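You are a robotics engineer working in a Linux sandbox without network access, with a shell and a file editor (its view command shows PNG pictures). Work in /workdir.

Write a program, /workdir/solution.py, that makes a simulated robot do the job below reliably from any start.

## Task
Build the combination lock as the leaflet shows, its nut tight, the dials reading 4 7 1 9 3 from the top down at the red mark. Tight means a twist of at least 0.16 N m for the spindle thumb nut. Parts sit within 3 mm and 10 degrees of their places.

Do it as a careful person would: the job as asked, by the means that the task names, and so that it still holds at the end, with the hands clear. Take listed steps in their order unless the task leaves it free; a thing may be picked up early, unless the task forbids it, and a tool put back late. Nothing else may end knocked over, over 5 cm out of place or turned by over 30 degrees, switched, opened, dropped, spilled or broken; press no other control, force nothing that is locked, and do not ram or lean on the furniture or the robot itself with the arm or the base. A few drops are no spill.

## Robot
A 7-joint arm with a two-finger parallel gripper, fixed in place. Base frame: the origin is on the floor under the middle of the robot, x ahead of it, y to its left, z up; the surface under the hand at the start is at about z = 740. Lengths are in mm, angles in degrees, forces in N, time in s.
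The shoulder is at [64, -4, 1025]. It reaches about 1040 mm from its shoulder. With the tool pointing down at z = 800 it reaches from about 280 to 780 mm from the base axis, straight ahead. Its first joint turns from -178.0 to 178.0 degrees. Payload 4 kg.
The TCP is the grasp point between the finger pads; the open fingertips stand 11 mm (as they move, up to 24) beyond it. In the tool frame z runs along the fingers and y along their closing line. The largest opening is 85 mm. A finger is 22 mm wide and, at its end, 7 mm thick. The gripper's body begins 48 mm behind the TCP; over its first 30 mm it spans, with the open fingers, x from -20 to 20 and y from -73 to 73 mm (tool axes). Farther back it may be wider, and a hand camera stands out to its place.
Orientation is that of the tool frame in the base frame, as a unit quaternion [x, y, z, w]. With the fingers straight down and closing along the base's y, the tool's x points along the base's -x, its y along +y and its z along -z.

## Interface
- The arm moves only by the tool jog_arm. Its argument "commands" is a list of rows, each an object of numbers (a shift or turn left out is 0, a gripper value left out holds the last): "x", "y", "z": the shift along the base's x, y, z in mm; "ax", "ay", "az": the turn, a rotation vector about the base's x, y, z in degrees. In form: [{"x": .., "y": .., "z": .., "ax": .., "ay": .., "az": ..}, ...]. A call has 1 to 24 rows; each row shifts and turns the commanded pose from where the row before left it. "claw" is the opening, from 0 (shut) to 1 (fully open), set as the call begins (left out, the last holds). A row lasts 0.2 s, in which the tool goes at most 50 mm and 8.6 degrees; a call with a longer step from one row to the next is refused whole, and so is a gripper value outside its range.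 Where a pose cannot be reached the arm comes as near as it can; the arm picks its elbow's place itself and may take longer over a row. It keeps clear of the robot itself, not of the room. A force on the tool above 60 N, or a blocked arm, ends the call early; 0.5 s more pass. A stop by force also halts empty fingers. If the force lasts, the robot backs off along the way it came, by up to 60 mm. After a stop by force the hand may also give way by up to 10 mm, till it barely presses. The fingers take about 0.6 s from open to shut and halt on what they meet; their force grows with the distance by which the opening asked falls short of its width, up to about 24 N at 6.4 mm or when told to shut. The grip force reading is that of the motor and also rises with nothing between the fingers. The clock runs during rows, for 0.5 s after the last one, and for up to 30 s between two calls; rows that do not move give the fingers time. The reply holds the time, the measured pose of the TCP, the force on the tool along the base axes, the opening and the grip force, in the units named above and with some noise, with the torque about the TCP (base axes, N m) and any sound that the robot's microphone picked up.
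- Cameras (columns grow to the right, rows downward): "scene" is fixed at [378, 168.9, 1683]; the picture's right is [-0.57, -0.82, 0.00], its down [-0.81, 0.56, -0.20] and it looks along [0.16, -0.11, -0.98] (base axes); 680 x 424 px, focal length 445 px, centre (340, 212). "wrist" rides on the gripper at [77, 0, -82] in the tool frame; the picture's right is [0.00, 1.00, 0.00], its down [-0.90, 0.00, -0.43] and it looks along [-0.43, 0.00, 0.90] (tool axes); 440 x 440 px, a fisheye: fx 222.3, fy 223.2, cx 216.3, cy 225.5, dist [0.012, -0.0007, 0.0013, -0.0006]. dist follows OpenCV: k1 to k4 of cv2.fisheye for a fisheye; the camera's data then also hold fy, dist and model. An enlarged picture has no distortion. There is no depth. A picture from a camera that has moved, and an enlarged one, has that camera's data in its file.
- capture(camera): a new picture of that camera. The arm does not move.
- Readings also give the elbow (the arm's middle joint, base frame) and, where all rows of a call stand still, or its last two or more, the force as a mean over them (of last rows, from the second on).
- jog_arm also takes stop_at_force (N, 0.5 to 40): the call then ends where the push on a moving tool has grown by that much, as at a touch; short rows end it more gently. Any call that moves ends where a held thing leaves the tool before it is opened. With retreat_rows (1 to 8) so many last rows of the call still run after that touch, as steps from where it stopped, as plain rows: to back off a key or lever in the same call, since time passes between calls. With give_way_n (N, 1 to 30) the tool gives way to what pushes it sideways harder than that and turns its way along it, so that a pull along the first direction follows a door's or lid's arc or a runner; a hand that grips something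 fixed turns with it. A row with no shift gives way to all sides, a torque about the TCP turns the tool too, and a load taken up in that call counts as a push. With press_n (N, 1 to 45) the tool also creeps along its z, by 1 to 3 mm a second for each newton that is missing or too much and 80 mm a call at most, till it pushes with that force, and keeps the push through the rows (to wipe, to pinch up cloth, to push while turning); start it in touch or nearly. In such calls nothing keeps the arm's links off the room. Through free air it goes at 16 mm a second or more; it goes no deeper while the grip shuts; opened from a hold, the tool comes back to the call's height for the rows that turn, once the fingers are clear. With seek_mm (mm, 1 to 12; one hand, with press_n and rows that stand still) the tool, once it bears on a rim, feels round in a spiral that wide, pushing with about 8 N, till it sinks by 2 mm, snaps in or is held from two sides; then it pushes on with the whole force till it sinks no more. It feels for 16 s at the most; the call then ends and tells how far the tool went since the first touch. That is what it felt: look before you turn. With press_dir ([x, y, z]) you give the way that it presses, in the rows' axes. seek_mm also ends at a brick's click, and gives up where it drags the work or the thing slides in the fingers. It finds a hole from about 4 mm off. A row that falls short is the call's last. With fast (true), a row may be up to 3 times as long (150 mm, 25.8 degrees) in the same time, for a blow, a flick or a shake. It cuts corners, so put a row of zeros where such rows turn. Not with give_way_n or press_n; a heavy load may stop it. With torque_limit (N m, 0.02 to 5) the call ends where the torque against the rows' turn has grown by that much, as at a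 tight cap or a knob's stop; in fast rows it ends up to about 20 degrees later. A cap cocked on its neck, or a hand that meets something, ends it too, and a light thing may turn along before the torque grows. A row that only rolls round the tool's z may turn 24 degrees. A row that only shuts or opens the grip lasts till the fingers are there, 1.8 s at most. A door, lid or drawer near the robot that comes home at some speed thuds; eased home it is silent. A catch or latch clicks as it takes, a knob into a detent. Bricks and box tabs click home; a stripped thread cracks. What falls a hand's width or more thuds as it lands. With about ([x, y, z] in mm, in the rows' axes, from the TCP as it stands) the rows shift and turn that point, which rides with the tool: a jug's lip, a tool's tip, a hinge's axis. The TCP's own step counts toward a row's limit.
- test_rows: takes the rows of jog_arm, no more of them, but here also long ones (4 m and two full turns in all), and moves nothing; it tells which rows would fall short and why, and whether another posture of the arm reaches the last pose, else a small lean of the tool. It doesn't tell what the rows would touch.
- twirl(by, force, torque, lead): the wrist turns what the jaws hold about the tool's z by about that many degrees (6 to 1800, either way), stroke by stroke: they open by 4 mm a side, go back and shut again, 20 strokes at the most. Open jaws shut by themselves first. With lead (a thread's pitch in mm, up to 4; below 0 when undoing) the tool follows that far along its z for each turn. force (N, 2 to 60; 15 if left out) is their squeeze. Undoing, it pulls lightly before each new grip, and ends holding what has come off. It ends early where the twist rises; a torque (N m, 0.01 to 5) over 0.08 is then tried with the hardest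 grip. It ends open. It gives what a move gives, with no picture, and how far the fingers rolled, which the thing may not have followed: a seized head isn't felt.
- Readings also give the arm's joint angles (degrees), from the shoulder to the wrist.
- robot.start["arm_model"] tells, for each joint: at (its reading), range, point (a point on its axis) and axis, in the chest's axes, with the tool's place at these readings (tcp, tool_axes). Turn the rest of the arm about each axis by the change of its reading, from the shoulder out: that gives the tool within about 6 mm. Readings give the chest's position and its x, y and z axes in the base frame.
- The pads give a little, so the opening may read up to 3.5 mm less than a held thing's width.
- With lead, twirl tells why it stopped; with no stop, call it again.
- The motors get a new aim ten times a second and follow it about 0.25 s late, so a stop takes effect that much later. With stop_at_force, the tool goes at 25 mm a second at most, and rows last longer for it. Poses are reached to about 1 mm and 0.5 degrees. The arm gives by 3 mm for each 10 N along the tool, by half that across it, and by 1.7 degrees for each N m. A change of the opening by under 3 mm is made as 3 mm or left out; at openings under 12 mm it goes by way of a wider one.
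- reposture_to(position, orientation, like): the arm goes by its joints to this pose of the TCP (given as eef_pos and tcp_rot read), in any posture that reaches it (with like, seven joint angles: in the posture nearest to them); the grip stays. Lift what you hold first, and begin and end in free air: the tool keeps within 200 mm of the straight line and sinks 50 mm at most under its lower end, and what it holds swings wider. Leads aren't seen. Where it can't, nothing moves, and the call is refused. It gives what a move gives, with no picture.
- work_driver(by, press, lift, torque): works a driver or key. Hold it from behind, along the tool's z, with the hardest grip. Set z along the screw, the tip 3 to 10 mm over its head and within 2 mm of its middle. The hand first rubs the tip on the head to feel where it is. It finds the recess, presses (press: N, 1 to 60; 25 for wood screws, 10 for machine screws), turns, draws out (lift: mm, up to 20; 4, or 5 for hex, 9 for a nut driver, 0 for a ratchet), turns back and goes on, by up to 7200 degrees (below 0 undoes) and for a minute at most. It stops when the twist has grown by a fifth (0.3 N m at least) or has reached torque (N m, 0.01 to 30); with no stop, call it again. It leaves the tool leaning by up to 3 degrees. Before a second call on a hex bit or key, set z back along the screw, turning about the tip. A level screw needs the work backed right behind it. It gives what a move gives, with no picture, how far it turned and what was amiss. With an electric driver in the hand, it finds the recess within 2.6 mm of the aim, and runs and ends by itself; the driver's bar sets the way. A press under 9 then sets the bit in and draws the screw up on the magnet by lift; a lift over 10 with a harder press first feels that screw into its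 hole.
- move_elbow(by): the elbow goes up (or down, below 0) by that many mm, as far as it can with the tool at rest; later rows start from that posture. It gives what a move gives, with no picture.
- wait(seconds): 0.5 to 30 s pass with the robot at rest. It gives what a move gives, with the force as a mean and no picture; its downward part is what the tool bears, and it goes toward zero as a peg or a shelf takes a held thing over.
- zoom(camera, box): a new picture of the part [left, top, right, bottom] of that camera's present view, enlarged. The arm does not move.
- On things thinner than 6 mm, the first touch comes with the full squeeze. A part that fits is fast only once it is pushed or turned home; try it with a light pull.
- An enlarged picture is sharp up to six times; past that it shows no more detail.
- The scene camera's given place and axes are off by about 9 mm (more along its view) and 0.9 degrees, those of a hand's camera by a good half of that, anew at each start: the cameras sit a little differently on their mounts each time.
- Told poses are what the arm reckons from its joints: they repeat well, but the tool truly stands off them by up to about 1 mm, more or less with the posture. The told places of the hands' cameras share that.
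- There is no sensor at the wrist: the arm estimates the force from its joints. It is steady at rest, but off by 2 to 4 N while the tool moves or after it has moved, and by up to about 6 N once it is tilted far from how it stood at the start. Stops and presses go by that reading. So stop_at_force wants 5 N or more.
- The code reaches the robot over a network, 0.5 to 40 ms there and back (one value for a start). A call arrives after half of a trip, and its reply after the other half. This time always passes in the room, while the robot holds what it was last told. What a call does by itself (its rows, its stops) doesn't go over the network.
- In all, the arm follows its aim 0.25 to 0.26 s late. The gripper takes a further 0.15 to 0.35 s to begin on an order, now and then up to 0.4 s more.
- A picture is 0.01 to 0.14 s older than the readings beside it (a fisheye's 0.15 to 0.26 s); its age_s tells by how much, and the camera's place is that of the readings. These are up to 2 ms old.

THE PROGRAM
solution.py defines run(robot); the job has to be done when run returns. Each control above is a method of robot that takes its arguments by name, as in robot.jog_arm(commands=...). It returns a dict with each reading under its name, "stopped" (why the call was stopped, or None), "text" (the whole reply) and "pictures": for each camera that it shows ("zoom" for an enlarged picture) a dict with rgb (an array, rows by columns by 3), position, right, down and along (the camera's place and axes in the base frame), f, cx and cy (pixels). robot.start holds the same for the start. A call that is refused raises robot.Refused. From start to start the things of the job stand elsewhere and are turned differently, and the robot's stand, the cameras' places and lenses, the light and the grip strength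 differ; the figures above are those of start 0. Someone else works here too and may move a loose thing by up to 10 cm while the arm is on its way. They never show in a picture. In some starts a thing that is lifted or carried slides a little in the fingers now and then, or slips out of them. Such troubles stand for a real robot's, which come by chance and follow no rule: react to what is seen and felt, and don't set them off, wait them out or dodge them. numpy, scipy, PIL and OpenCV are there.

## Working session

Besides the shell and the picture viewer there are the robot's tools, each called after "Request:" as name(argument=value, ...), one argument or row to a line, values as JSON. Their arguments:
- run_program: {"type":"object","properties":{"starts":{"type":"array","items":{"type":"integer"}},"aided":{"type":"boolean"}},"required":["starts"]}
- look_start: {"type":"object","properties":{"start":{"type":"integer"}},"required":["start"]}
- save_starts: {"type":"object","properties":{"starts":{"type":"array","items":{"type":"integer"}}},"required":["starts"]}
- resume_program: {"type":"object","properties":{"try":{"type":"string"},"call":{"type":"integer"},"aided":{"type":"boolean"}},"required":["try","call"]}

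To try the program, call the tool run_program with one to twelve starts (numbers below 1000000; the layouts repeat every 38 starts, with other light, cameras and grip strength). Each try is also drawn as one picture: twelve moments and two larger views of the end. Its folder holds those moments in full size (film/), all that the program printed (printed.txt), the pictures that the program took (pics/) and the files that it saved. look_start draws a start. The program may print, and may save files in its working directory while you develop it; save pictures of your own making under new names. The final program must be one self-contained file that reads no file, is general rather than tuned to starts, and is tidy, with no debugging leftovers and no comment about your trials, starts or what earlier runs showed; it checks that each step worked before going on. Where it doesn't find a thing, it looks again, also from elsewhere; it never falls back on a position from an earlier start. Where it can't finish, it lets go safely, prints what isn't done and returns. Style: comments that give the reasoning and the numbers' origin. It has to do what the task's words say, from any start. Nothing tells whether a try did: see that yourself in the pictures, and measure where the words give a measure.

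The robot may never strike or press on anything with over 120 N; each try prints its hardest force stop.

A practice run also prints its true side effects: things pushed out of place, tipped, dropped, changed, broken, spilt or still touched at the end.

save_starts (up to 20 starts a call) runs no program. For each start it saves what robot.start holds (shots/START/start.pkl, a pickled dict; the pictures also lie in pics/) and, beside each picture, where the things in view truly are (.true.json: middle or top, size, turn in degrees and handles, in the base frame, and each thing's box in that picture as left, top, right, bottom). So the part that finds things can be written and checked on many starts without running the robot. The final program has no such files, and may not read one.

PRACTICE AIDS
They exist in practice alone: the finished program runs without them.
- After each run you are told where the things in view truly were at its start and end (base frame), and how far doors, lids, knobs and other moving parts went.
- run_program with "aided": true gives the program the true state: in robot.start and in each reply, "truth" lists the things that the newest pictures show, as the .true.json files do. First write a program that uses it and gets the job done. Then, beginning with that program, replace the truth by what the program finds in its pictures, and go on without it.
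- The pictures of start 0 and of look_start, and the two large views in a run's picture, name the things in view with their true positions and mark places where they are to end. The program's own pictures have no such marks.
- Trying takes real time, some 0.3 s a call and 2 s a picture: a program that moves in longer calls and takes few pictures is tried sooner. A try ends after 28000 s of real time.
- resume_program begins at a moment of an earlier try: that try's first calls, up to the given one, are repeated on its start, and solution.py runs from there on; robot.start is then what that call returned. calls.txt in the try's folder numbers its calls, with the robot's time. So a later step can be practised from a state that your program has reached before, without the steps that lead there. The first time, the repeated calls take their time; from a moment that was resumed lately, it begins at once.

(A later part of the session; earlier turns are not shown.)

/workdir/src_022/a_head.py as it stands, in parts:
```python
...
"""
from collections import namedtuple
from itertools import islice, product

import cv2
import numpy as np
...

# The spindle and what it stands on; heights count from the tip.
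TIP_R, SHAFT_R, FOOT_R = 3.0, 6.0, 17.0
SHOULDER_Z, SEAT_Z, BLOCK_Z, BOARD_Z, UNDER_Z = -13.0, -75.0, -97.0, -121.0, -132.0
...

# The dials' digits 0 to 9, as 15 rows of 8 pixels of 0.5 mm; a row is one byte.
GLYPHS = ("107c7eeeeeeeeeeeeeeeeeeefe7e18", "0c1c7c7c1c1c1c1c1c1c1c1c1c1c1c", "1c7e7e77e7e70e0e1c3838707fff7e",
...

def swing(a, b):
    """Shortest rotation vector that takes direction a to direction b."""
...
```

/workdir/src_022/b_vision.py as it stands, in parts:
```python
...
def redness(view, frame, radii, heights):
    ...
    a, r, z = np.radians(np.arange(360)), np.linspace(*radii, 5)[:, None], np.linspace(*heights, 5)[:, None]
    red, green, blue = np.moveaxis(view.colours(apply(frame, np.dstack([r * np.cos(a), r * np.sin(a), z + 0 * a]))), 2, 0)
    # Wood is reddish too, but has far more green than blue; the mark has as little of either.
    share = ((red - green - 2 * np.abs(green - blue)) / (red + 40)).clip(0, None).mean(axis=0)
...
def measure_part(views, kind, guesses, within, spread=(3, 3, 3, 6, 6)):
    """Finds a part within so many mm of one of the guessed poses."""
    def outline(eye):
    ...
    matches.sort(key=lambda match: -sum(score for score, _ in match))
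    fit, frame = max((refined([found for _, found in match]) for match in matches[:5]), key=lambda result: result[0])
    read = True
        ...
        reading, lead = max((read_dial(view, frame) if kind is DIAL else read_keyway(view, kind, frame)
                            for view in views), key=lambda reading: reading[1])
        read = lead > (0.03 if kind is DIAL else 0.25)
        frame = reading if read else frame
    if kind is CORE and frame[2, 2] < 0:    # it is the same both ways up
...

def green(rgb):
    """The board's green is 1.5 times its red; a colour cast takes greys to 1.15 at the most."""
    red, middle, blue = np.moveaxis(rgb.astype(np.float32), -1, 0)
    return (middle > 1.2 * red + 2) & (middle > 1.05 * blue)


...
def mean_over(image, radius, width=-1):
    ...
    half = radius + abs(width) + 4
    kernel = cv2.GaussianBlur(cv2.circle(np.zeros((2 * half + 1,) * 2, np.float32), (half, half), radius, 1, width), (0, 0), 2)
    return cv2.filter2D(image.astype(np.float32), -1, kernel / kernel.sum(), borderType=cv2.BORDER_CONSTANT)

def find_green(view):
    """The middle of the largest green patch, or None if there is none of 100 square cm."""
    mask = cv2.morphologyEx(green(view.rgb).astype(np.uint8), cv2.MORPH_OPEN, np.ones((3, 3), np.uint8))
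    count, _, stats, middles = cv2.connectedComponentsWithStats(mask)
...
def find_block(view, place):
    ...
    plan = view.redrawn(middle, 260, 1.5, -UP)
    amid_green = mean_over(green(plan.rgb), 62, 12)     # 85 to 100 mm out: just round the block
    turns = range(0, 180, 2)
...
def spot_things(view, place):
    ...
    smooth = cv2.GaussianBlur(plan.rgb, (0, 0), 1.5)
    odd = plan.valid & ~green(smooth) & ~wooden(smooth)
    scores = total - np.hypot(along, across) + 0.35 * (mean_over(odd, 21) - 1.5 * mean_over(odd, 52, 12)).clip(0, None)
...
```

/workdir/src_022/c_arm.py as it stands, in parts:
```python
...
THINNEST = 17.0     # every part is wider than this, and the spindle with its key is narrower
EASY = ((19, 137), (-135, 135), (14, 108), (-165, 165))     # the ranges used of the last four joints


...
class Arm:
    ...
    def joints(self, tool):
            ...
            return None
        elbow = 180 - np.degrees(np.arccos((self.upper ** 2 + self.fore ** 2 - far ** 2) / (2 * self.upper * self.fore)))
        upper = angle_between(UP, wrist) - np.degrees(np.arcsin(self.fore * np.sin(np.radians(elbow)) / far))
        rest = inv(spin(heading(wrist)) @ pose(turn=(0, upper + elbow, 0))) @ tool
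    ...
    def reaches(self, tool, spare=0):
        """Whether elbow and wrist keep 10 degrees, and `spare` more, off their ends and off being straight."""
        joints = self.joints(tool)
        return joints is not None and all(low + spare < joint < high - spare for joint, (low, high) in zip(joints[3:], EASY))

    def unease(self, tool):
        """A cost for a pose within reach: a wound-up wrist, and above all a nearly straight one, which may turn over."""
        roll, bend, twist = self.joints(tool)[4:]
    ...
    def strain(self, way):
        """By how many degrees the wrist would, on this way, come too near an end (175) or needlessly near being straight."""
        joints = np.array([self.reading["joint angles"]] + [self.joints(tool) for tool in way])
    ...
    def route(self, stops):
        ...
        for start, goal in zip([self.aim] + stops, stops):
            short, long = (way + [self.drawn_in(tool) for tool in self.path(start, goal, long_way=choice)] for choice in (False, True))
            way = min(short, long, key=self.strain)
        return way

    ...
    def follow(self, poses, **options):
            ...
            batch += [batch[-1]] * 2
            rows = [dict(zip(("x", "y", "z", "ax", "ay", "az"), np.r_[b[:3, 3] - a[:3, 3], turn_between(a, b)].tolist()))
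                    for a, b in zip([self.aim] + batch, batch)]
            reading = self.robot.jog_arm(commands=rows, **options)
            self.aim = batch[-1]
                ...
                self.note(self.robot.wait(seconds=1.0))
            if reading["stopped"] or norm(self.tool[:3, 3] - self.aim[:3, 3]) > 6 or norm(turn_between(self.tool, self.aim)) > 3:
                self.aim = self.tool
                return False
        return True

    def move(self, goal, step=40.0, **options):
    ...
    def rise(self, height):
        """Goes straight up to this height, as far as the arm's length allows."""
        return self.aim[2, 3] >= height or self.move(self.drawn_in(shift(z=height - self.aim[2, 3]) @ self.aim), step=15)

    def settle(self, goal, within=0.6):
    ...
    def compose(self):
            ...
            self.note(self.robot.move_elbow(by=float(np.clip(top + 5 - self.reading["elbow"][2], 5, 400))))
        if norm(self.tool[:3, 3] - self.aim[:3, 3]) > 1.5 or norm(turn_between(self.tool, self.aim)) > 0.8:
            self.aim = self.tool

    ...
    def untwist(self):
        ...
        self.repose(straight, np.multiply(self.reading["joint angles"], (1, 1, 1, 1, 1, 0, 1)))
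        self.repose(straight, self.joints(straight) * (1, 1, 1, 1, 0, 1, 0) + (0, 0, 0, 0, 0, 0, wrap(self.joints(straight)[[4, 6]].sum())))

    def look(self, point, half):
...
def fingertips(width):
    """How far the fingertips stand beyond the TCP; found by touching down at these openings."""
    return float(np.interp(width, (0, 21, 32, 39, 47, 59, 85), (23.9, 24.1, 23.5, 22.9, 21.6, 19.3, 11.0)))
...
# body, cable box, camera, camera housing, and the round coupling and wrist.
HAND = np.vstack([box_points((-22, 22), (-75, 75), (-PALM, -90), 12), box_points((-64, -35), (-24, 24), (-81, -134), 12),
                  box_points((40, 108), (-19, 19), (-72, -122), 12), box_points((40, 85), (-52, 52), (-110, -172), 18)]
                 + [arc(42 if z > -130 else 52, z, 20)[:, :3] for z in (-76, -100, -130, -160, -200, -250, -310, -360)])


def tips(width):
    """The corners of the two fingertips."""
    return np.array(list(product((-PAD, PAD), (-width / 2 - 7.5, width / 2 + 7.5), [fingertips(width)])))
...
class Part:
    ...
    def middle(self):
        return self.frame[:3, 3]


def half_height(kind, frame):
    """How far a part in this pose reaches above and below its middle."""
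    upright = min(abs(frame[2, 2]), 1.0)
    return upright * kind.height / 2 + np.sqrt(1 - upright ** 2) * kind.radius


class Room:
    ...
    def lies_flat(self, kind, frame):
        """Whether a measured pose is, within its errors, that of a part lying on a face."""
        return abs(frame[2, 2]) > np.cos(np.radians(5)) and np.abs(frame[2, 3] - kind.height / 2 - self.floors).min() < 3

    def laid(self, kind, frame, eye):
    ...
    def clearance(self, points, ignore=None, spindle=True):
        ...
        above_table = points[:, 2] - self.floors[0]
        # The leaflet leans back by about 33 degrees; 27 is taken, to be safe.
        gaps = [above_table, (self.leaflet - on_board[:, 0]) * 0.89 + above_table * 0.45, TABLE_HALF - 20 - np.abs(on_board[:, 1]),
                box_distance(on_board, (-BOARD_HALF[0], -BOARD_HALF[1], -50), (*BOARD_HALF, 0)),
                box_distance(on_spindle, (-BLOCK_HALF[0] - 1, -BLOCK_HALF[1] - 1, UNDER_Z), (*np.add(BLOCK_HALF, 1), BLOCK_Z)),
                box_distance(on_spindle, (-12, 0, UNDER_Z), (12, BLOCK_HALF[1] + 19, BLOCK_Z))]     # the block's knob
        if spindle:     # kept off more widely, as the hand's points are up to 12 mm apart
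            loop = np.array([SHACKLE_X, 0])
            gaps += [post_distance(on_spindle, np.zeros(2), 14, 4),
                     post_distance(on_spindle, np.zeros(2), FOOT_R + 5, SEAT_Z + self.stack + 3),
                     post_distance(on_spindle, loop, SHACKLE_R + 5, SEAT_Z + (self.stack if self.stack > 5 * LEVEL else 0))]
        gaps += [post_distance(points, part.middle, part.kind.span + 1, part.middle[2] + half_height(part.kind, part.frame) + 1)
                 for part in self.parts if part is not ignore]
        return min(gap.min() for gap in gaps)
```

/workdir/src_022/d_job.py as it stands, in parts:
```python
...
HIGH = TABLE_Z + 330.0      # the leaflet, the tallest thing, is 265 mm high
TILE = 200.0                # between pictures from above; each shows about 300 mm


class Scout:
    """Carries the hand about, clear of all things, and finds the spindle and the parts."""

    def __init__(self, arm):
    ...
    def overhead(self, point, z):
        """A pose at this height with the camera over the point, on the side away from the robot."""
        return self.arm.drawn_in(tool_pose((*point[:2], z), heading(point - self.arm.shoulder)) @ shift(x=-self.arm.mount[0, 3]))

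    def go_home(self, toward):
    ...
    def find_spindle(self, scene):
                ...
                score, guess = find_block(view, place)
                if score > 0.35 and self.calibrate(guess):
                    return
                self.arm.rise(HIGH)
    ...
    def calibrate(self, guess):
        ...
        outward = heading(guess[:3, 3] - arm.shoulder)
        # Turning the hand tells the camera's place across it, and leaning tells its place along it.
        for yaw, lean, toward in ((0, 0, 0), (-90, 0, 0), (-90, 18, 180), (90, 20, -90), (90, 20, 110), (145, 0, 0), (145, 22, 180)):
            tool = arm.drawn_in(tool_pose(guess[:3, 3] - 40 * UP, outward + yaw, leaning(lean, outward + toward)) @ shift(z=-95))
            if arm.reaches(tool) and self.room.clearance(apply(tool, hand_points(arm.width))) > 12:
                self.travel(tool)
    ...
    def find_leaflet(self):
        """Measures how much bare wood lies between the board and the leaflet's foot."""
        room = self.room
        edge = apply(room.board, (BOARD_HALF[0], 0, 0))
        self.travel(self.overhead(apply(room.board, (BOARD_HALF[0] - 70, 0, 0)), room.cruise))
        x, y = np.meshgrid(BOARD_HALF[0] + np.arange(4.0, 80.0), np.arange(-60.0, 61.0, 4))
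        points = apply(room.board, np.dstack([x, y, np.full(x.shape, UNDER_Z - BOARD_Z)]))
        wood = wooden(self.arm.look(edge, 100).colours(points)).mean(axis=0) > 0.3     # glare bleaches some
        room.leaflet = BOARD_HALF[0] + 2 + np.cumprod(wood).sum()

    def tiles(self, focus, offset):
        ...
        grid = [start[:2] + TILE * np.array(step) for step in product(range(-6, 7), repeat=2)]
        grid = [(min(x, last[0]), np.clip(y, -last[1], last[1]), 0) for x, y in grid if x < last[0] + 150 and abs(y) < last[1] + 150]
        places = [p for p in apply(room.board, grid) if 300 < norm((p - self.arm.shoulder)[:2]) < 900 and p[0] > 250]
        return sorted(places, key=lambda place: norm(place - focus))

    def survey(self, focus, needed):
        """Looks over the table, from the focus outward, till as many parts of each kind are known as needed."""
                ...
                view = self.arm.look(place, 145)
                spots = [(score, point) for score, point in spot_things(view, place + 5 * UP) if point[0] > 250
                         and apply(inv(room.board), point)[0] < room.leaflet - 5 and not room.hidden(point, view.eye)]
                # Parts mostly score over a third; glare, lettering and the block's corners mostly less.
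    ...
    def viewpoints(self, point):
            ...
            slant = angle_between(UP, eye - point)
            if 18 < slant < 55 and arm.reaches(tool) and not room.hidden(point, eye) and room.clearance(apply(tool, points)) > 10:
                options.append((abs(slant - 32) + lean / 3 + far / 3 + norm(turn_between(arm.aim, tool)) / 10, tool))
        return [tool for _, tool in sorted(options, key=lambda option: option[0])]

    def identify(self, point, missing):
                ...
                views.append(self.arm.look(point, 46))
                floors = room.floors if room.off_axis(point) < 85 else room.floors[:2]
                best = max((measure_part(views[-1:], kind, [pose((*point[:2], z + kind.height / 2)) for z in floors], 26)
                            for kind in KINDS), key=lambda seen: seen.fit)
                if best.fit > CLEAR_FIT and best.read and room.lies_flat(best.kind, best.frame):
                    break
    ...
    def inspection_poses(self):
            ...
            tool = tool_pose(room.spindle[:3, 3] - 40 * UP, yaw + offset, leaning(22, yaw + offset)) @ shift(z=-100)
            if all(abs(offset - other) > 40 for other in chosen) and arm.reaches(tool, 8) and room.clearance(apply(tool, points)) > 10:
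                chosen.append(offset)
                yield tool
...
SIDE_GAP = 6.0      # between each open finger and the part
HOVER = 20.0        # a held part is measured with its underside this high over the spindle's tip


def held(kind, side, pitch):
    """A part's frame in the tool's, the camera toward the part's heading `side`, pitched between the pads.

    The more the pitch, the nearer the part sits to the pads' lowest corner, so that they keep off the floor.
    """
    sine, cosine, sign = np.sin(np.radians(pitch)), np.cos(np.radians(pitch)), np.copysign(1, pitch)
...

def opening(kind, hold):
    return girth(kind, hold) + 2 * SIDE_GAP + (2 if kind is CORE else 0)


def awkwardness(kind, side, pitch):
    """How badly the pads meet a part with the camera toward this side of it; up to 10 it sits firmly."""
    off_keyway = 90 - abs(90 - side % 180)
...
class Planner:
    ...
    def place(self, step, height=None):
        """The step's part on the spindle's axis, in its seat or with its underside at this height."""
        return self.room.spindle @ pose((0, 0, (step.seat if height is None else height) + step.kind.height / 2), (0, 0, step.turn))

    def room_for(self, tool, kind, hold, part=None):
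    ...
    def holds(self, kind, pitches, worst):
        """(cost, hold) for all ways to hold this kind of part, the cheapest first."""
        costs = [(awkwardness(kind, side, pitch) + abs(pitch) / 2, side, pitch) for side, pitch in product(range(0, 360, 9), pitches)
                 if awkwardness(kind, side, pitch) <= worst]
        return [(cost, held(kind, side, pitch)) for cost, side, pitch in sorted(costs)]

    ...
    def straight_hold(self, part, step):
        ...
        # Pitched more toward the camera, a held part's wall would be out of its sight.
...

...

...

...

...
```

```bash
cd /workdir && cat > /tmp/ed1.py <<'EOF'
exec(open('/workdir/ed.py').read())
# ---- head
A.rep('''from collections import namedtuple
from itertools''','''from collections import namedtuple
from contextlib import suppress
from itertools''')
A.rep('''# The spindle and what it stands on; heights count from the tip.
''','''# The spindle and what it stands on, measured likewise; heights count from the tip.
''')
A.rep('''# The dials' digits 0 to 9, as 15 rows of 8 pixels of 0.5 mm; a row is one byte.''',
'''# The digits 0 to 9 as the dials bear them, in 15 rows of 8 pixels of 0.5 mm; a row is one byte.''')
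# ---- vision
B.rep('''    red, green, blue = np.moveaxis(view.colours(apply(frame, np.dstack([r * np.cos(a), r * np.sin(a), z + 0 * a]))), 2, 0)
''','''    band = apply(frame, np.dstack([r * np.cos(a), r * np.sin(a), z + 0 * a]))
    red, green, blue = np.moveaxis(view.colours(band), 2, 0)
''')
B.rep('''    kernel = cv2.GaussianBlur(cv2.circle(np.zeros((2 * half + 1,) * 2, np.float32), (half, half), radius, 1, width), (0, 0), 2)
''','''    kernel = cv2.circle(np.zeros((2 * half + 1,) * 2, np.float32), (half, half), radius, 1, width)
    kernel = cv2.GaussianBlur(kernel, (0, 0), 2)
''')
B.rep('''def green(rgb):
    """The board's green is 1.5 times its red; a colour cast takes greys to 1.15 at the most."""
    red, middle, blue = np.moveaxis(rgb.astype(np.float32), -1, 0)
    return (middle > 1.2 * red + 2) & (middle > 1.05 * blue)
''','''def greenish(rgb):
    """The board's green is 1.5 times its red; a colour cast takes greys to 1.15 at the most."""
    red, green, blue = np.moveaxis(rgb.astype(np.float32), -1, 0)
    return (green > 1.2 * red + 2) & (green > 1.05 * blue)
''')
B.rep('''    red, middle, blue = np.moveaxis(rgb.astype(np.float32), -1, 0)
    return (red > 1.7 * blue + 4) & (red > 1.1 * middle)''','''    red, green, blue = np.moveaxis(rgb.astype(np.float32), -1, 0)
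    return (red > 1.7 * blue + 4) & (red > 1.1 * green)''')
B.rep('cv2.morphologyEx(green(view.rgb)','cv2.morphologyEx(greenish(view.rgb)')
B.rep('mean_over(green(plan.rgb), 62, 12)     #','mean_over(greenish(plan.rgb), 62, 12)      #')
B.rep('~green(smooth)','~greenish(smooth)')
B.rep('''        read = lead > (0.03 if kind is DIAL else 0.25)
''','''        read = lead > (0.03 if kind is DIAL else 0.25)      # digits are much alike, a keyway is the only one
''')
B.rep('''    """Finds a part within so many mm of one of the guessed poses."""''',
'''    """Finds a part within so many mm of one of the guessed poses: coarsely round each, finely from the best five."""''')
# ---- arm
C.rep('''EASY = ((19, 137), (-135, 135), (14, 108), (-165, 165))     # the ranges used of the last four joints
''','''# The ranges used of the last four joints: at least 10 degrees off their ends and off being straight.
EASY = ((19, 137), (-135, 135), (14, 108), (-165, 165))
''')
C.rep('''        elbow = 180 - np.degrees(np.arccos((self.upper ** 2 + self.fore ** 2 - far ** 2) / (2 * self.upper * self.fore)))
''','''        elbow = np.degrees(np.arccos((far ** 2 - self.upper ** 2 - self.fore ** 2) / (2 * self.upper * self.fore)))
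''')
C.rep('''        """Whether elbow and wrist keep 10 degrees, and `spare` more, off their ends and off being straight."""
        joints = self.joints(tool)
        return joints is not None and all(low + spare < joint < high - spare for joint, (low, high) in zip(joints[3:], EASY))
''','''        """Whether elbow and wrist are within their easy ranges, with so many degrees to spare."""
        joints = self.joints(tool)
        return joints is not None and all(low + spare < joint < high - spare
                                          for joint, (low, high) in zip(joints[3:], EASY))
''')
C.rep('''"""A cost for a pose within reach: a wound-up wrist, and above all a nearly straight one, which may turn over."""''',
'''"""A cost for a pose within reach: for a wound-up wrist, and more for a straight one, which may turn over."""''')
C.rep('''"""By how many degrees the wrist would, on this way, come too near an end (175) or needlessly near being straight."""''',
'''"""By how many degrees the wrist would come too near an end (175) on this way, or needlessly near straight."""''')
C.rep('''            short, long = (way + [self.drawn_in(tool) for tool in self.path(start, goal, long_way=choice)] for choice in (False, True))
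            way = min(short, long, key=self.strain)
''','''            way = min((way + [self.drawn_in(tool) for tool in self.path(start, goal, long_way=choice)]
                       for choice in (False, True)), key=self.strain)
''')
C.rep('''            rows = [dict(zip(("x", "y", "z", "ax", "ay", "az"), np.r_[b[:3, 3] - a[:3, 3], turn_between(a, b)].tolist()))
                    for a, b in zip([self.aim] + batch, batch)]
''','''            steps = [np.r_[b[:3, 3] - a[:3, 3], turn_between(a, b)] for a, b in zip([self.aim] + batch, batch)]
            rows = [dict(zip(("x", "y", "z", "ax", "ay", "az"), step.tolist())) for step in steps]
''')
C.rep('''            if reading["stopped"] or norm(self.tool[:3, 3] - self.aim[:3, 3]) > 6 or norm(turn_between(self.tool, self.aim)) > 3:
''','''            if reading["stopped"] or differ(self.tool, self.aim, 6, 3):     # six times the arm's usual error
''')
C.rep('''        if norm(self.tool[:3, 3] - self.aim[:3, 3]) > 1.5 or norm(turn_between(self.tool, self.aim)) > 0.8:
''','''        if differ(self.tool, self.aim, 1.5, 0.8):
''')
A.rep('''def swing(a, b):''','''def differ(a, b, distance, angle):
    """Whether two poses are farther apart, or turned farther from each other, than this."""
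    return norm(a[:3, 3] - b[:3, 3]) > distance or norm(turn_between(a, b)) > angle


def swing(a, b):''')
D.rep('''            if norm(part.middle - before[:3, 3]) > 3 or norm(turn_between(before, part.frame)) > 8:
''','''            if differ(before, part.frame, 3, 8):
''')
C.rep('''        return self.aim[2, 3] >= height or self.move(self.drawn_in(shift(z=height - self.aim[2, 3]) @ self.aim), step=15)
''','''        to_go = height - self.aim[2, 3]
        return to_go <= 0 or self.move(self.drawn_in(shift(z=to_go) @ self.aim), step=15)
''')
C.rep('''        self.repose(straight, self.joints(straight) * (1, 1, 1, 1, 0, 1, 0) + (0, 0, 0, 0, 0, 0, wrap(self.joints(straight)[[4, 6]].sum())))
''','''        # Now the fifth and the last joint share an axis, so the last can take over the fifth's turn.
        joints = self.joints(straight)
        self.repose(straight, np.r_[joints[:4], 0, joints[5], wrap(joints[4] + joints[6])])
''')
C.rep('''HAND = np.vstack([box_points((-22, 22), (-75, 75), (-PALM, -90), 12), box_points((-64, -35), (-24, 24), (-81, -134), 12),
                  box_points((40, 108), (-19, 19), (-72, -122), 12), box_points((40, 85), (-52, 52), (-110, -172), 18)]
                 + [arc(42 if z > -130 else 52, z, 20)[:, :3] for z in (-76, -100, -130, -160, -200, -250, -310, -360)])
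''','''HAND = np.vstack([box_points((-22, 22), (-75, 75), (-PALM, -90), 12),
                  box_points((-64, -35), (-24, 24), (-81, -134), 12),
                  box_points((40, 108), (-19, 19), (-72, -122), 12),
                  box_points((40, 85), (-52, 52), (-110, -172), 18),
                  *(arc(42, z, 20)[:, :3] for z in (-76, -100)),
                  *(arc(52, z, 20)[:, :3] for z in (-130, -160, -200, -250, -310, -360))])
''')
C.rep('''        return abs(frame[2, 2]) > np.cos(np.radians(5)) and np.abs(frame[2, 3] - kind.height / 2 - self.floors).min() < 3
''','''        underside = frame[2, 3] - kind.height / 2
        return abs(frame[2, 2]) > np.cos(np.radians(5)) and np.abs(underside - self.floors).min() < 3
''')
C.rep('''        # The leaflet leans back by about 33 degrees; 27 is taken, to be safe.
        gaps = [above_table, (self.leaflet - on_board[:, 0]) * 0.89 + above_table * 0.45, TABLE_HALF - 20 - np.abs(on_board[:, 1]),
                box_distance(on_board, (-BOARD_HALF[0], -BOARD_HALF[1], -50), (*BOARD_HALF, 0)),
                box_distance(on_spindle, (-BLOCK_HALF[0] - 1, -BLOCK_HALF[1] - 1, UNDER_Z), (*np.add(BLOCK_HALF, 1), BLOCK_Z)),
                box_distance(on_spindle, (-12, 0, UNDER_Z), (12, BLOCK_HALF[1] + 19, BLOCK_Z))]     # the block's knob
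        if spindle:     # kept off more widely, as the hand's points are up to 12 mm apart
            loop = np.array([SHACKLE_X, 0])
            gaps += [post_distance(on_spindle, np.zeros(2), 14, 4),
                     post_distance(on_spindle, np.zeros(2), FOOT_R + 5, SEAT_Z + self.stack + 3),
                     post_distance(on_spindle, loop, SHACKLE_R + 5, SEAT_Z + (self.stack if self.stack > 5 * LEVEL else 0))]
        gaps += [post_distance(points, part.middle, part.kind.span + 1, part.middle[2] + half_height(part.kind, part.frame) + 1)
                 for part in self.parts if part is not ignore]
''','''        lean = np.radians(27)       # the leaflet leans back by about 33 degrees; less is taken, to be safe
        block = np.add(BLOCK_HALF, 1)
        gaps = [above_table, (self.leaflet - on_board[:, 0]) * np.cos(lean) + above_table * np.sin(lean),
                TABLE_HALF - 20 - np.abs(on_board[:, 1]),
                box_distance(on_board, (-BOARD_HALF[0], -BOARD_HALF[1], -50), (*BOARD_HALF, 0)),
                box_distance(on_spindle, (*-block, UNDER_Z), (*block, BLOCK_Z)),
                box_distance(on_spindle, (-12, 0, UNDER_Z), (12, BLOCK_HALF[1] + 19, BLOCK_Z))]     # the block's knob
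        if spindle:     # kept off more widely, as the hand's points are up to 12 mm apart
            loop_top = SEAT_Z + (self.stack if self.stack > len(CODE) * LEVEL else 0)
            gaps += [post_distance(on_spindle, (0, 0), 14, 4),
                     post_distance(on_spindle, (0, 0), FOOT_R + 5, SEAT_Z + self.stack + 3),
                     post_distance(on_spindle, (SHACKLE_X, 0), SHACKLE_R + 5, loop_top)]
        gaps += [post_distance(points, part.middle, part.kind.span + 1, part.top + 1)
                 for part in self.parts if part is not ignore]
''')
C.rep('''        return self.frame[:3, 3]


def half_height''','''        return self.frame[:3, 3]

    @property
    def top(self):
        return self.middle[2] + half_height(self.kind, self.frame)


def half_height''')
C.rep('''"""How far the fingertips stand beyond the TCP; found by touching down at these openings."""''',
'''"""How far the fingertips stand beyond the TCP: the told 11 to 24 mm, measured by touch at these openings."""''')
# ---- job
D.rep('''TILE = 200.0                # between pictures from above; each shows about 300 mm
''','''TILE = 200.0                # between pictures from above; each shows about 300 mm
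NEAREST_X = 250.0           # nearer than this the arm can't point down, and the camera sees the robot's own stand
# Yaw, lean and the lean's heading for the calibration views. Turning the hand tells the camera's place
# across it, and leaning tells its place along it.
CALIBRATION = ((0, 0, 0), (-90, 0, 0), (-90, 18, 180), (90, 20, -90), (90, 20, 110), (145, 0, 0), (145, 22, 180))
''')
D.rep('''        return self.arm.drawn_in(tool_pose((*point[:2], z), heading(point - self.arm.shoulder)) @ shift(x=-self.arm.mount[0, 3]))
''','''        tool = tool_pose((*point[:2], z), heading(point - self.arm.shoulder))
        return self.arm.drawn_in(tool @ shift(x=-self.arm.mount[0, 3]))
''')
D.rep('''        # Turning the hand tells the camera's place across it, and leaning tells its place along it.
        for yaw, lean, toward in ((0, 0, 0), (-90, 0, 0), (-90, 18, 180), (90, 20, -90), (90, 20, 110), (145, 0, 0), (145, 22, 180)):
            tool = arm.drawn_in(tool_pose(guess[:3, 3] - 40 * UP, outward + yaw, leaning(lean, outward + toward)) @ shift(z=-95))
''','''        for yaw, lean, toward in CALIBRATION:
            tool = tool_pose(guess[:3, 3] - 40 * UP, outward + yaw, leaning(lean, outward + toward))
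            tool = arm.drawn_in(tool @ shift(z=-95))
''')
D.rep('''                if score > 0.35 and self.calibrate(guess):
''','''                if score > 0.35 and self.calibrate(guess):      # a third of the block's edges is worth a closer look
''')
D.rep('''            return False
        red = sum(''','''            return False
        # The block looks the same after half a turn; the red mark on the spindle's foot tells the key's side.
        red = sum(''')
D.rep('''        grid = [(min(x, last[0]), np.clip(y, -last[1], last[1]), 0) for x, y in grid if x < last[0] + 150 and abs(y) < last[1] + 150]
        places = [p for p in apply(room.board, grid) if 300 < norm((p - self.arm.shoulder)[:2]) < 900 and p[0] > 250]
''','''        grid = [(min(x, last[0]), np.clip(y, -last[1], last[1]), 0) for x, y in grid
                if x < last[0] + 150 and abs(y) < last[1] + 150]
        places = [place for place in apply(room.board, grid)
                  if 300 < norm((place - self.arm.shoulder)[:2]) < 900 and place[0] > NEAREST_X]
''')
D.rep('''if point[0] > 250
''','''if point[0] > NEAREST_X
''')
D.rep('''            if 18 < slant < 55 and arm.reaches(tool) and not room.hidden(point, eye) and room.clearance(apply(tool, points)) > 10:
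''','''            if (18 < slant < 55 and arm.reaches(tool) and not room.hidden(point, eye)
                    and room.clearance(apply(tool, points)) > 10):
''')
D.rep('''                floors = room.floors if room.off_axis(point) < 85 else room.floors[:2]
                best = max((measure_part(views[-1:], kind, [pose((*point[:2], z + kind.height / 2)) for z in floors], 26)
                            for kind in KINDS), key=lambda seen: seen.fit)
''','''                floors = room.floors if room.off_axis(point) < 85 else room.floors[:2]      # near it, also the block
                lying = {kind: [pose((*point[:2], z + kind.height / 2)) for z in floors] for kind in KINDS}
                best = max((measure_part(views[-1:], kind, lying[kind], 26) for kind in KINDS), key=attrgetter("fit"))
''')
D.rep('''                       key=lambda seen: seen.fit)
''','''                       key=attrgetter("fit"))
''')
A.rep('''from itertools import islice, product
''','''from itertools import islice, product
from operator import attrgetter, itemgetter
''')
D.rep('''sorted(options, key=lambda option: option[0])]''','''sorted(options, key=itemgetter(0))]''')
B.rep('key=lambda result: result[0])','key=itemgetter(0))',2)
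B.rep('key=lambda reading: reading[1])','key=itemgetter(1))')
D.rep('''            if all(abs(offset - other) > 40 for other in chosen) and arm.reaches(tool, 8) and room.clearance(apply(tool, points)) > 10:
''','''            if (all(abs(offset - other) > 40 for other in chosen) and arm.reaches(tool, 8)
                    and room.clearance(apply(tool, points)) > 10):
''')
D.rep('''    """A part's frame in the tool's, the camera toward the part's heading `side`, pitched between the pads.

    The more the pitch, the nearer the part sits to the pads' lowest corner, so that they keep off the floor.
''','''    """A hold: the part's frame in the tool's, with the camera toward the part's heading `side`.

    With `pitch` the hand leans about its closing line. The more it does, the nearer the part sits to the
    pads' lowest corner, so that they keep off the floor.
''')
D.rep('''def opening(kind, hold):
    return''','''def opening(kind, hold):
    """How far to open round a part; a core's lugs want a little more."""
    return''')
D.rep('''        return self.room.spindle @ pose((0, 0, (step.seat if height is None else height) + step.kind.height / 2), (0, 0, step.turn))
''','''        underside = step.seat if height is None else height
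        return self.room.spindle @ shift(z=underside + step.kind.height / 2) @ spin(step.turn)
''')
D.rep('''        costs = [(awkwardness(kind, side, pitch) + abs(pitch) / 2, side, pitch) for side, pitch in product(range(0, 360, 9), pitches)
                 if awkwardness(kind, side, pitch) <= worst]
''','''        costs = [(awkwardness(kind, side, pitch) + abs(pitch) / 2, side, pitch)
                 for side, pitch in product(range(0, 360, 9), pitches) if awkwardness(kind, side, pitch) <= worst]
''')
D.rep('''        return self.best(part, self.holds(part.kind, (0, 10, -10, 20), 10), lambda hold: self.fits_spindle(step, hold, 2))
''','''        holds = self.holds(part.kind, (0, 10, -10, 20), FIRM)
        return self.best(part, holds, lambda hold: self.fits_spindle(step, hold, 2))
''')
D.rep('''        """A hold for a part that sits on the spindle, with the last joint as free to turn as can be, or None."""
        lifted = shift(z=self.place(step, HOVER)[2, 3] - part.middle[2]) @ part.frame
        options = [(cost + abs(self.arm.joints(lifted @ inv(hold))[6]) / 10, hold) for cost, hold in self.holds(part.kind, (0, 10), 10)
                   if self.arm.reaches(lifted @ inv(hold)) and self.arm.reaches(part.frame @ inv(hold)) and self.fits_spindle(step, hold)]
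        return min(options, key=lambda option: option[0], default=(0, None))[1]
''','''        """A hold for a part that sits on the spindle, with the last joint as free to turn as can be."""
        lifted, options = shift(z=self.place(step, HOVER)[2, 3] - part.middle[2]) @ part.frame, []
        for cost, hold in self.holds(part.kind, (0, 10), FIRM):
            above, there = lifted @ inv(hold), part.frame @ inv(hold)
            if self.arm.reaches(above) and self.arm.reaches(there) and self.fits_spindle(step, hold):
                options.append((cost + abs(self.arm.joints(above)[6]) / 10, hold))
        if not options:
            raise GiveUp(f"the {part.kind.name} can't be taken hold of on the spindle")
        return min(options, key=itemgetter(0))[1]
''')
D.rep('''HOVER = 20.0        # a held part is measured with its underside this high over the spindle's tip
''','''HOVER = 20.0        # a held part is measured with its underside this high over the spindle's tip
FIRM, LOOSE = 10, 50    # the most awkwardness of a hold for the spindle, and of one for just moving a part
''')
D.rep('''"""How badly the pads meet a part with the camera toward this side of it; up to 10 it sits firmly."""''',
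'''"""How badly the pads meet a part with the camera toward this side of it; 0 is best."""''')
D.rep('''            return self.best(part, [(cost, hold @ side_up) for cost, hold in self.holds(part.kind, pitches, 50)], suits)
''','''            holds = [(cost, hold @ side_up) for cost, hold in self.holds(part.kind, pitches, LOOSE)]
            return self.best(part, holds, suits)
''')
D.rep('''"""The stroke (first and last pose) of the shut fingers that tips a part off its rim, if it can be, right side up."""''',
'''"""The shut fingers' first and last pose to tip a part off its rim, best right side up; or None."""''')
D.rep('''            landing = part.middle + push * (kind.radius + kind.height / 2) + arc(kind.radius, 4 - kind.radius, 12)[:, :3]
''','''            landing = part.middle + push * (kind.radius + kind.height / 2)
            landing = landing + arc(kind.radius, 4 - kind.radius, 12)[:, :3]
''')
D.rep('''            first = tool_pose(tip, heading(push) + yaw + corner, leaning(lean, heading(self.arm.shoulder - tip))) @ shift(z=-fingertips(0))
''','''            toward_robot = leaning(lean, heading(self.arm.shoulder - tip))
            first = tool_pose(tip, heading(push) + yaw + corner, toward_robot) @ shift(z=-fingertips(0))
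''')
D.rep('''        room = self.room
        spots = [spot for spot in apply(room.board, list(product(range(-100, 81, 45), range(-270, 271, 45), [0])))
                 if room.off_axis(spot) > 125 and 430 < norm((spot - self.arm.shoulder)[:2]) < 660
                 and all(norm(spot - other.middle) > other.kind.span + kind.span + 25 for other in room.parts if other is not part)]
''','''        room = self.room
        others = [other for other in room.parts if other is not part]
        # A free spot leaves room for the hand beside the block, and for a finger beside each other part.
        spots = [spot for spot in apply(room.board, list(product(range(-100, 81, 45), range(-270, 271, 45), [0])))
                 if room.off_axis(spot) > 125 and 430 < norm((spot - self.arm.shoulder)[:2]) < 660
                 and all(norm(spot - other.middle) > other.kind.span + kind.span + 25 for other in others)]
''')
D.rep('''        hold, self.goes_left = self.planner.spindle_hold(part, step), 2
        if hold is None:
            raise GiveUp(f"the {step.kind.name} sits wrongly on the spindle and can't be taken off")
        return self.pick(part, hold)
''','''        self.goes_left = 2
        return self.pick(part, self.planner.spindle_hold(part, step))
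''')
D.rep('''        self.felt_seat = False      # whether it was felt to reach its seat
''','''        self.felt_seat = False      # whether it was felt to reach its seat
        self.rounds = 0             # how often the nut has been turned on without getting down
''')
D.rep('''        self.on_spindle = self.felt_seat = True
        if kind is NUT:
            self.twirl(360, TWISTS[0])
''','''        self.on_spindle = self.felt_seat = True
        if kind is NUT:     # a first turn catches the thread
            self.rounds = 0
            self.twirl(360, TWISTS[0])
''')
D.rep('''        tight = False
        if to_go > 1.5:
            self.twirl(min(900, 360 * to_go / PITCH), TWISTS[0])
        else:
            for twist in TWISTS:
                tight = self.twirl(450 if twist == TWISTS[0] else 90, twist) and self.twirl(90, twist)
                if tight:
                    break
        self.felt_seat = True
        arm.rise(self.room.cruise)
        return tight
''','''        arm.shut()
        if not arm.holding:
            self.on_spindle, self.lost_near = False, nut.middle
            raise Trouble("the nut has left the spindle")
        tight = False
        if to_go < 1.5:     # down, within what a picture tells; 450 degrees make up for that much
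            tight = any(self.twirl(angle, twist) and self.twirl(90, twist)
                        for angle, twist in zip((450, 90, 90), TWISTS))
        elif self.rounds < 4:       # the whole thread takes under three rounds of 900 degrees
            self.rounds += 1
            self.twirl(min(900, 360 * to_go / PITCH), TWISTS[0])
        else:       # it is cocked or hasn't caught the thread: off with it, to be laid down and looked at
            self.twirl(-900, 2 * TWISTS[0])
            arm.holding = THINNEST < arm.width < 2 * NUT.radius + 3     # the fingers end open unless it came off
            self.hold, self.goes_left = hold, 0
        self.on_spindle = self.felt_seat = not arm.holding
        arm.rise(self.room.cruise)
        return tight
''')
D.rep('''        """Puts down what is held and takes the hand away."""
        try:
            self.back_off()
            if self.arm.holding:
                self.set_down(self.steps[0].kind)
                self.back_off()
            self.arm.open(WIDE)
            if self.room:
                self.scout.travel(self.scout.overhead(0.75 * self.room.spindle[:3, 3], HIGH))
        except (Trouble, GiveUp, self.robot.Refused) as trouble:
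            print(f"leaving: {trouble}")
''','''        """Puts down what is held, on a free spot or else right under the hand, and takes the hand away."""
        arm, mishaps = self.arm, (Trouble, GiveUp, self.robot.Refused)
        with suppress(*mishaps):
            self.back_off()
            if arm.holding:
                self.set_down(self.steps[0].kind)
        with suppress(*mishaps):
            if arm.holding:
                arm.move(shift(z=self.room.floors[0] - arm.aim[2, 3]) @ arm.aim, step=4, stop_at_force=7)
                arm.open(arm.width + 2 * SIDE_GAP)
        with suppress(*mishaps):
            self.back_off()
            arm.open(WIDE)
            if self.room:
                self.scout.travel(self.scout.overhead(0.75 * self.room.spindle[:3, 3], HIGH))
''')
D.rep('''    except (Trouble, GiveUp, robot.Refused) as reason:
        print(f"Stopped''','''    except Exception as reason:     # whatever ends the job, the hand still has to let go and get clear
        print(f"Stopped''')
EOF
python /tmp/ed1.py && awk 'length>120{print FILENAME":"FNR": "length": "$0}' src/[a-d]*.py; cat src/[a-d]*.py > /tmp/full.py && python -c "
import ast,sys
s=open('/tmp/full.py').read(); t=ast.parse(s)
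import re
names=[n.name for n in ast.walk(t) if isinstance(n,(ast.FunctionDef,ast.ClassDef))]
for n in t.body:
    if isinstance(n,ast.Assign):
        names+=[x.id for tg in n.targets for x in ast.walk(tg) if isinstance(x,ast.Name)]
    if isinstance(n,(ast.Import,ast.ImportFrom)): names+=[a.asname or a.name for a in n.names]
for n in names:
    if len(re.findall(r'\b'+n+r'\b',s))<2: print('unused',n)
"; grep -n "green(" *.py | grep -v find_green | head
```

```text
unused pickle
unused time
unused LOG
solution.py:472:def green(rgb):
solution.py:493:    mask = cv2.morphologyEx(green(view.rgb).astype(np.uint8), cv2.MORPH_OPEN, np.ones((3, 3), np.uint8))
solution.py:508:    amid_green = mean_over(green(plan.rgb), 62, 12)     # 85 to 100 mm out: just round the block
solution.py:527:    odd = plan.valid & ~green(smooth) & ~wooden(smooth)
```

```bash
cd /workdir && cat > e19.py <<'EOF'
# nut recoveries and the way out, with the nut as the only step
LIE=[False]
_mp2=measure_part
def measure_part(views,kind,guesses,*a):
    lie=LIE[0] and kind is NUT
    r=_mp2(views,kind,[g@FLIP for g in guesses] if lie else guesses,*a)
    return r._replace(frame=r.frame@FLIP) if lie else r
_build=Job.build
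def nut_only(job):
    job.get_bearings(); job.scout.survey(job.lost_near,[s.kind for s in job.steps]); job.steps=job.steps[-1:]; job.get_bearings=lambda:True
def undo(job):
    nut_only(job); t=job.tighten; n=[0]
    def tighten(step,nut):
        n[0]+=1
        if n[0]==2: job.rounds=4
        r=t(step,nut); dlog('   after',job.arm.width,job.arm.holding,job.rounds); return r
    job.tighten=tighten; _build(job)
def flipped(job):
    nut_only(job); room=job.room; kind=NUT
    part=[p for p in room.parts if p.kind is kind][0]
    LIE[0]=True; part.frame=part.frame@FLIP
    for n in range(7):
        dlog('upsetting',kind.name,fr(part.frame),'t',job.arm.reading['clock'])
        if room.lies_flat(kind,part.frame) and tilt_of(part.frame)<10: break
        stroke=job.planner.toppling(part)
        if stroke: job.topple(part,*stroke)
        else:
            hold=job.planner.moving_hold(part)
            if hold is None: break
            if not job.pick(part,hold): continue
            job.set_down(kind)
        job.scout.survey(job.lost_near,[NUT])
        part=min([p for p in room.parts if p.kind is kind],key=lambda p:norm(p.middle-job.lost_near))
    dlog('UPSET DONE'); t=job.tighten
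    def tighten(step,nut):
        LIE[0]=False
        r=t(step,nut); dlog('   after',job.arm.width,job.arm.holding,job.rounds); return r
    job.tighten=tighten; _build(job)
def phantom(job):
    nut_only(job); job.on_spindle=job.felt_seat=True; _build(job)
def nospot(job):
    nut_only(job); job.planner.resting_pose=lambda *a:None
    def put_on(step): raise ValueError('a test fault')
    job.put_on=put_on; _build(job)
def fault(job):
    nut_only(job)
    def put_on(step): raise ValueError('a test fault')
    job.put_on=put_on; _build(job)
def build(job):
    here=np.array(job.robot.start["pictures"]["scene"]["position"])
    for p,f in VARIANTS:
        if norm(here-p)<.3: return f(job)
    _build(job)
Job.build=build
EOF
cat > var.py <<'EOF'
import sys,pickle
print('VARIANTS=[')
for a in sys.argv[1:]:
    n,f=a.split(':')
    print('(',[round(float(x),1) for x in pickle.load(open(f'shots/{n}/start.pkl','rb'))['pictures']['scene']['position']],',',f,'),')
print(']')
EOF
(cat devrun.py e19.py; python var.py 0:undo 2:undo 7:flipped 9:flipped 11:phantom 13:nospot 6:fault) > /tmp/x.py; sh mk.sh /tmp/x.py; python -c "import solution" && python t8.py 2>&1 | tail -5
```

```text
15 0.8 -0 -0 -0 -10 -10 -0 -0 -0 M-30[772. 436. 756.] -0 M-0[480. 312. 747.] -0
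16 0.7 -0 -0 -0 -0 -10 -0 -0 10 -0 10 -0 -0
17 0.6 -0 -0 -0 -0 -0 -0 -10 10 -0 20 -0 -0
18 1.4 -0 -0 -0 -0 -10 10 -10 -0 -0 -0 M10[450. 326. 750.] M-30[453. 189. 753.]
19 1.1 -0 -0 -0 -0 -0 10 -10 -0 -0 10 M10[433. 161. 747.] -0
```

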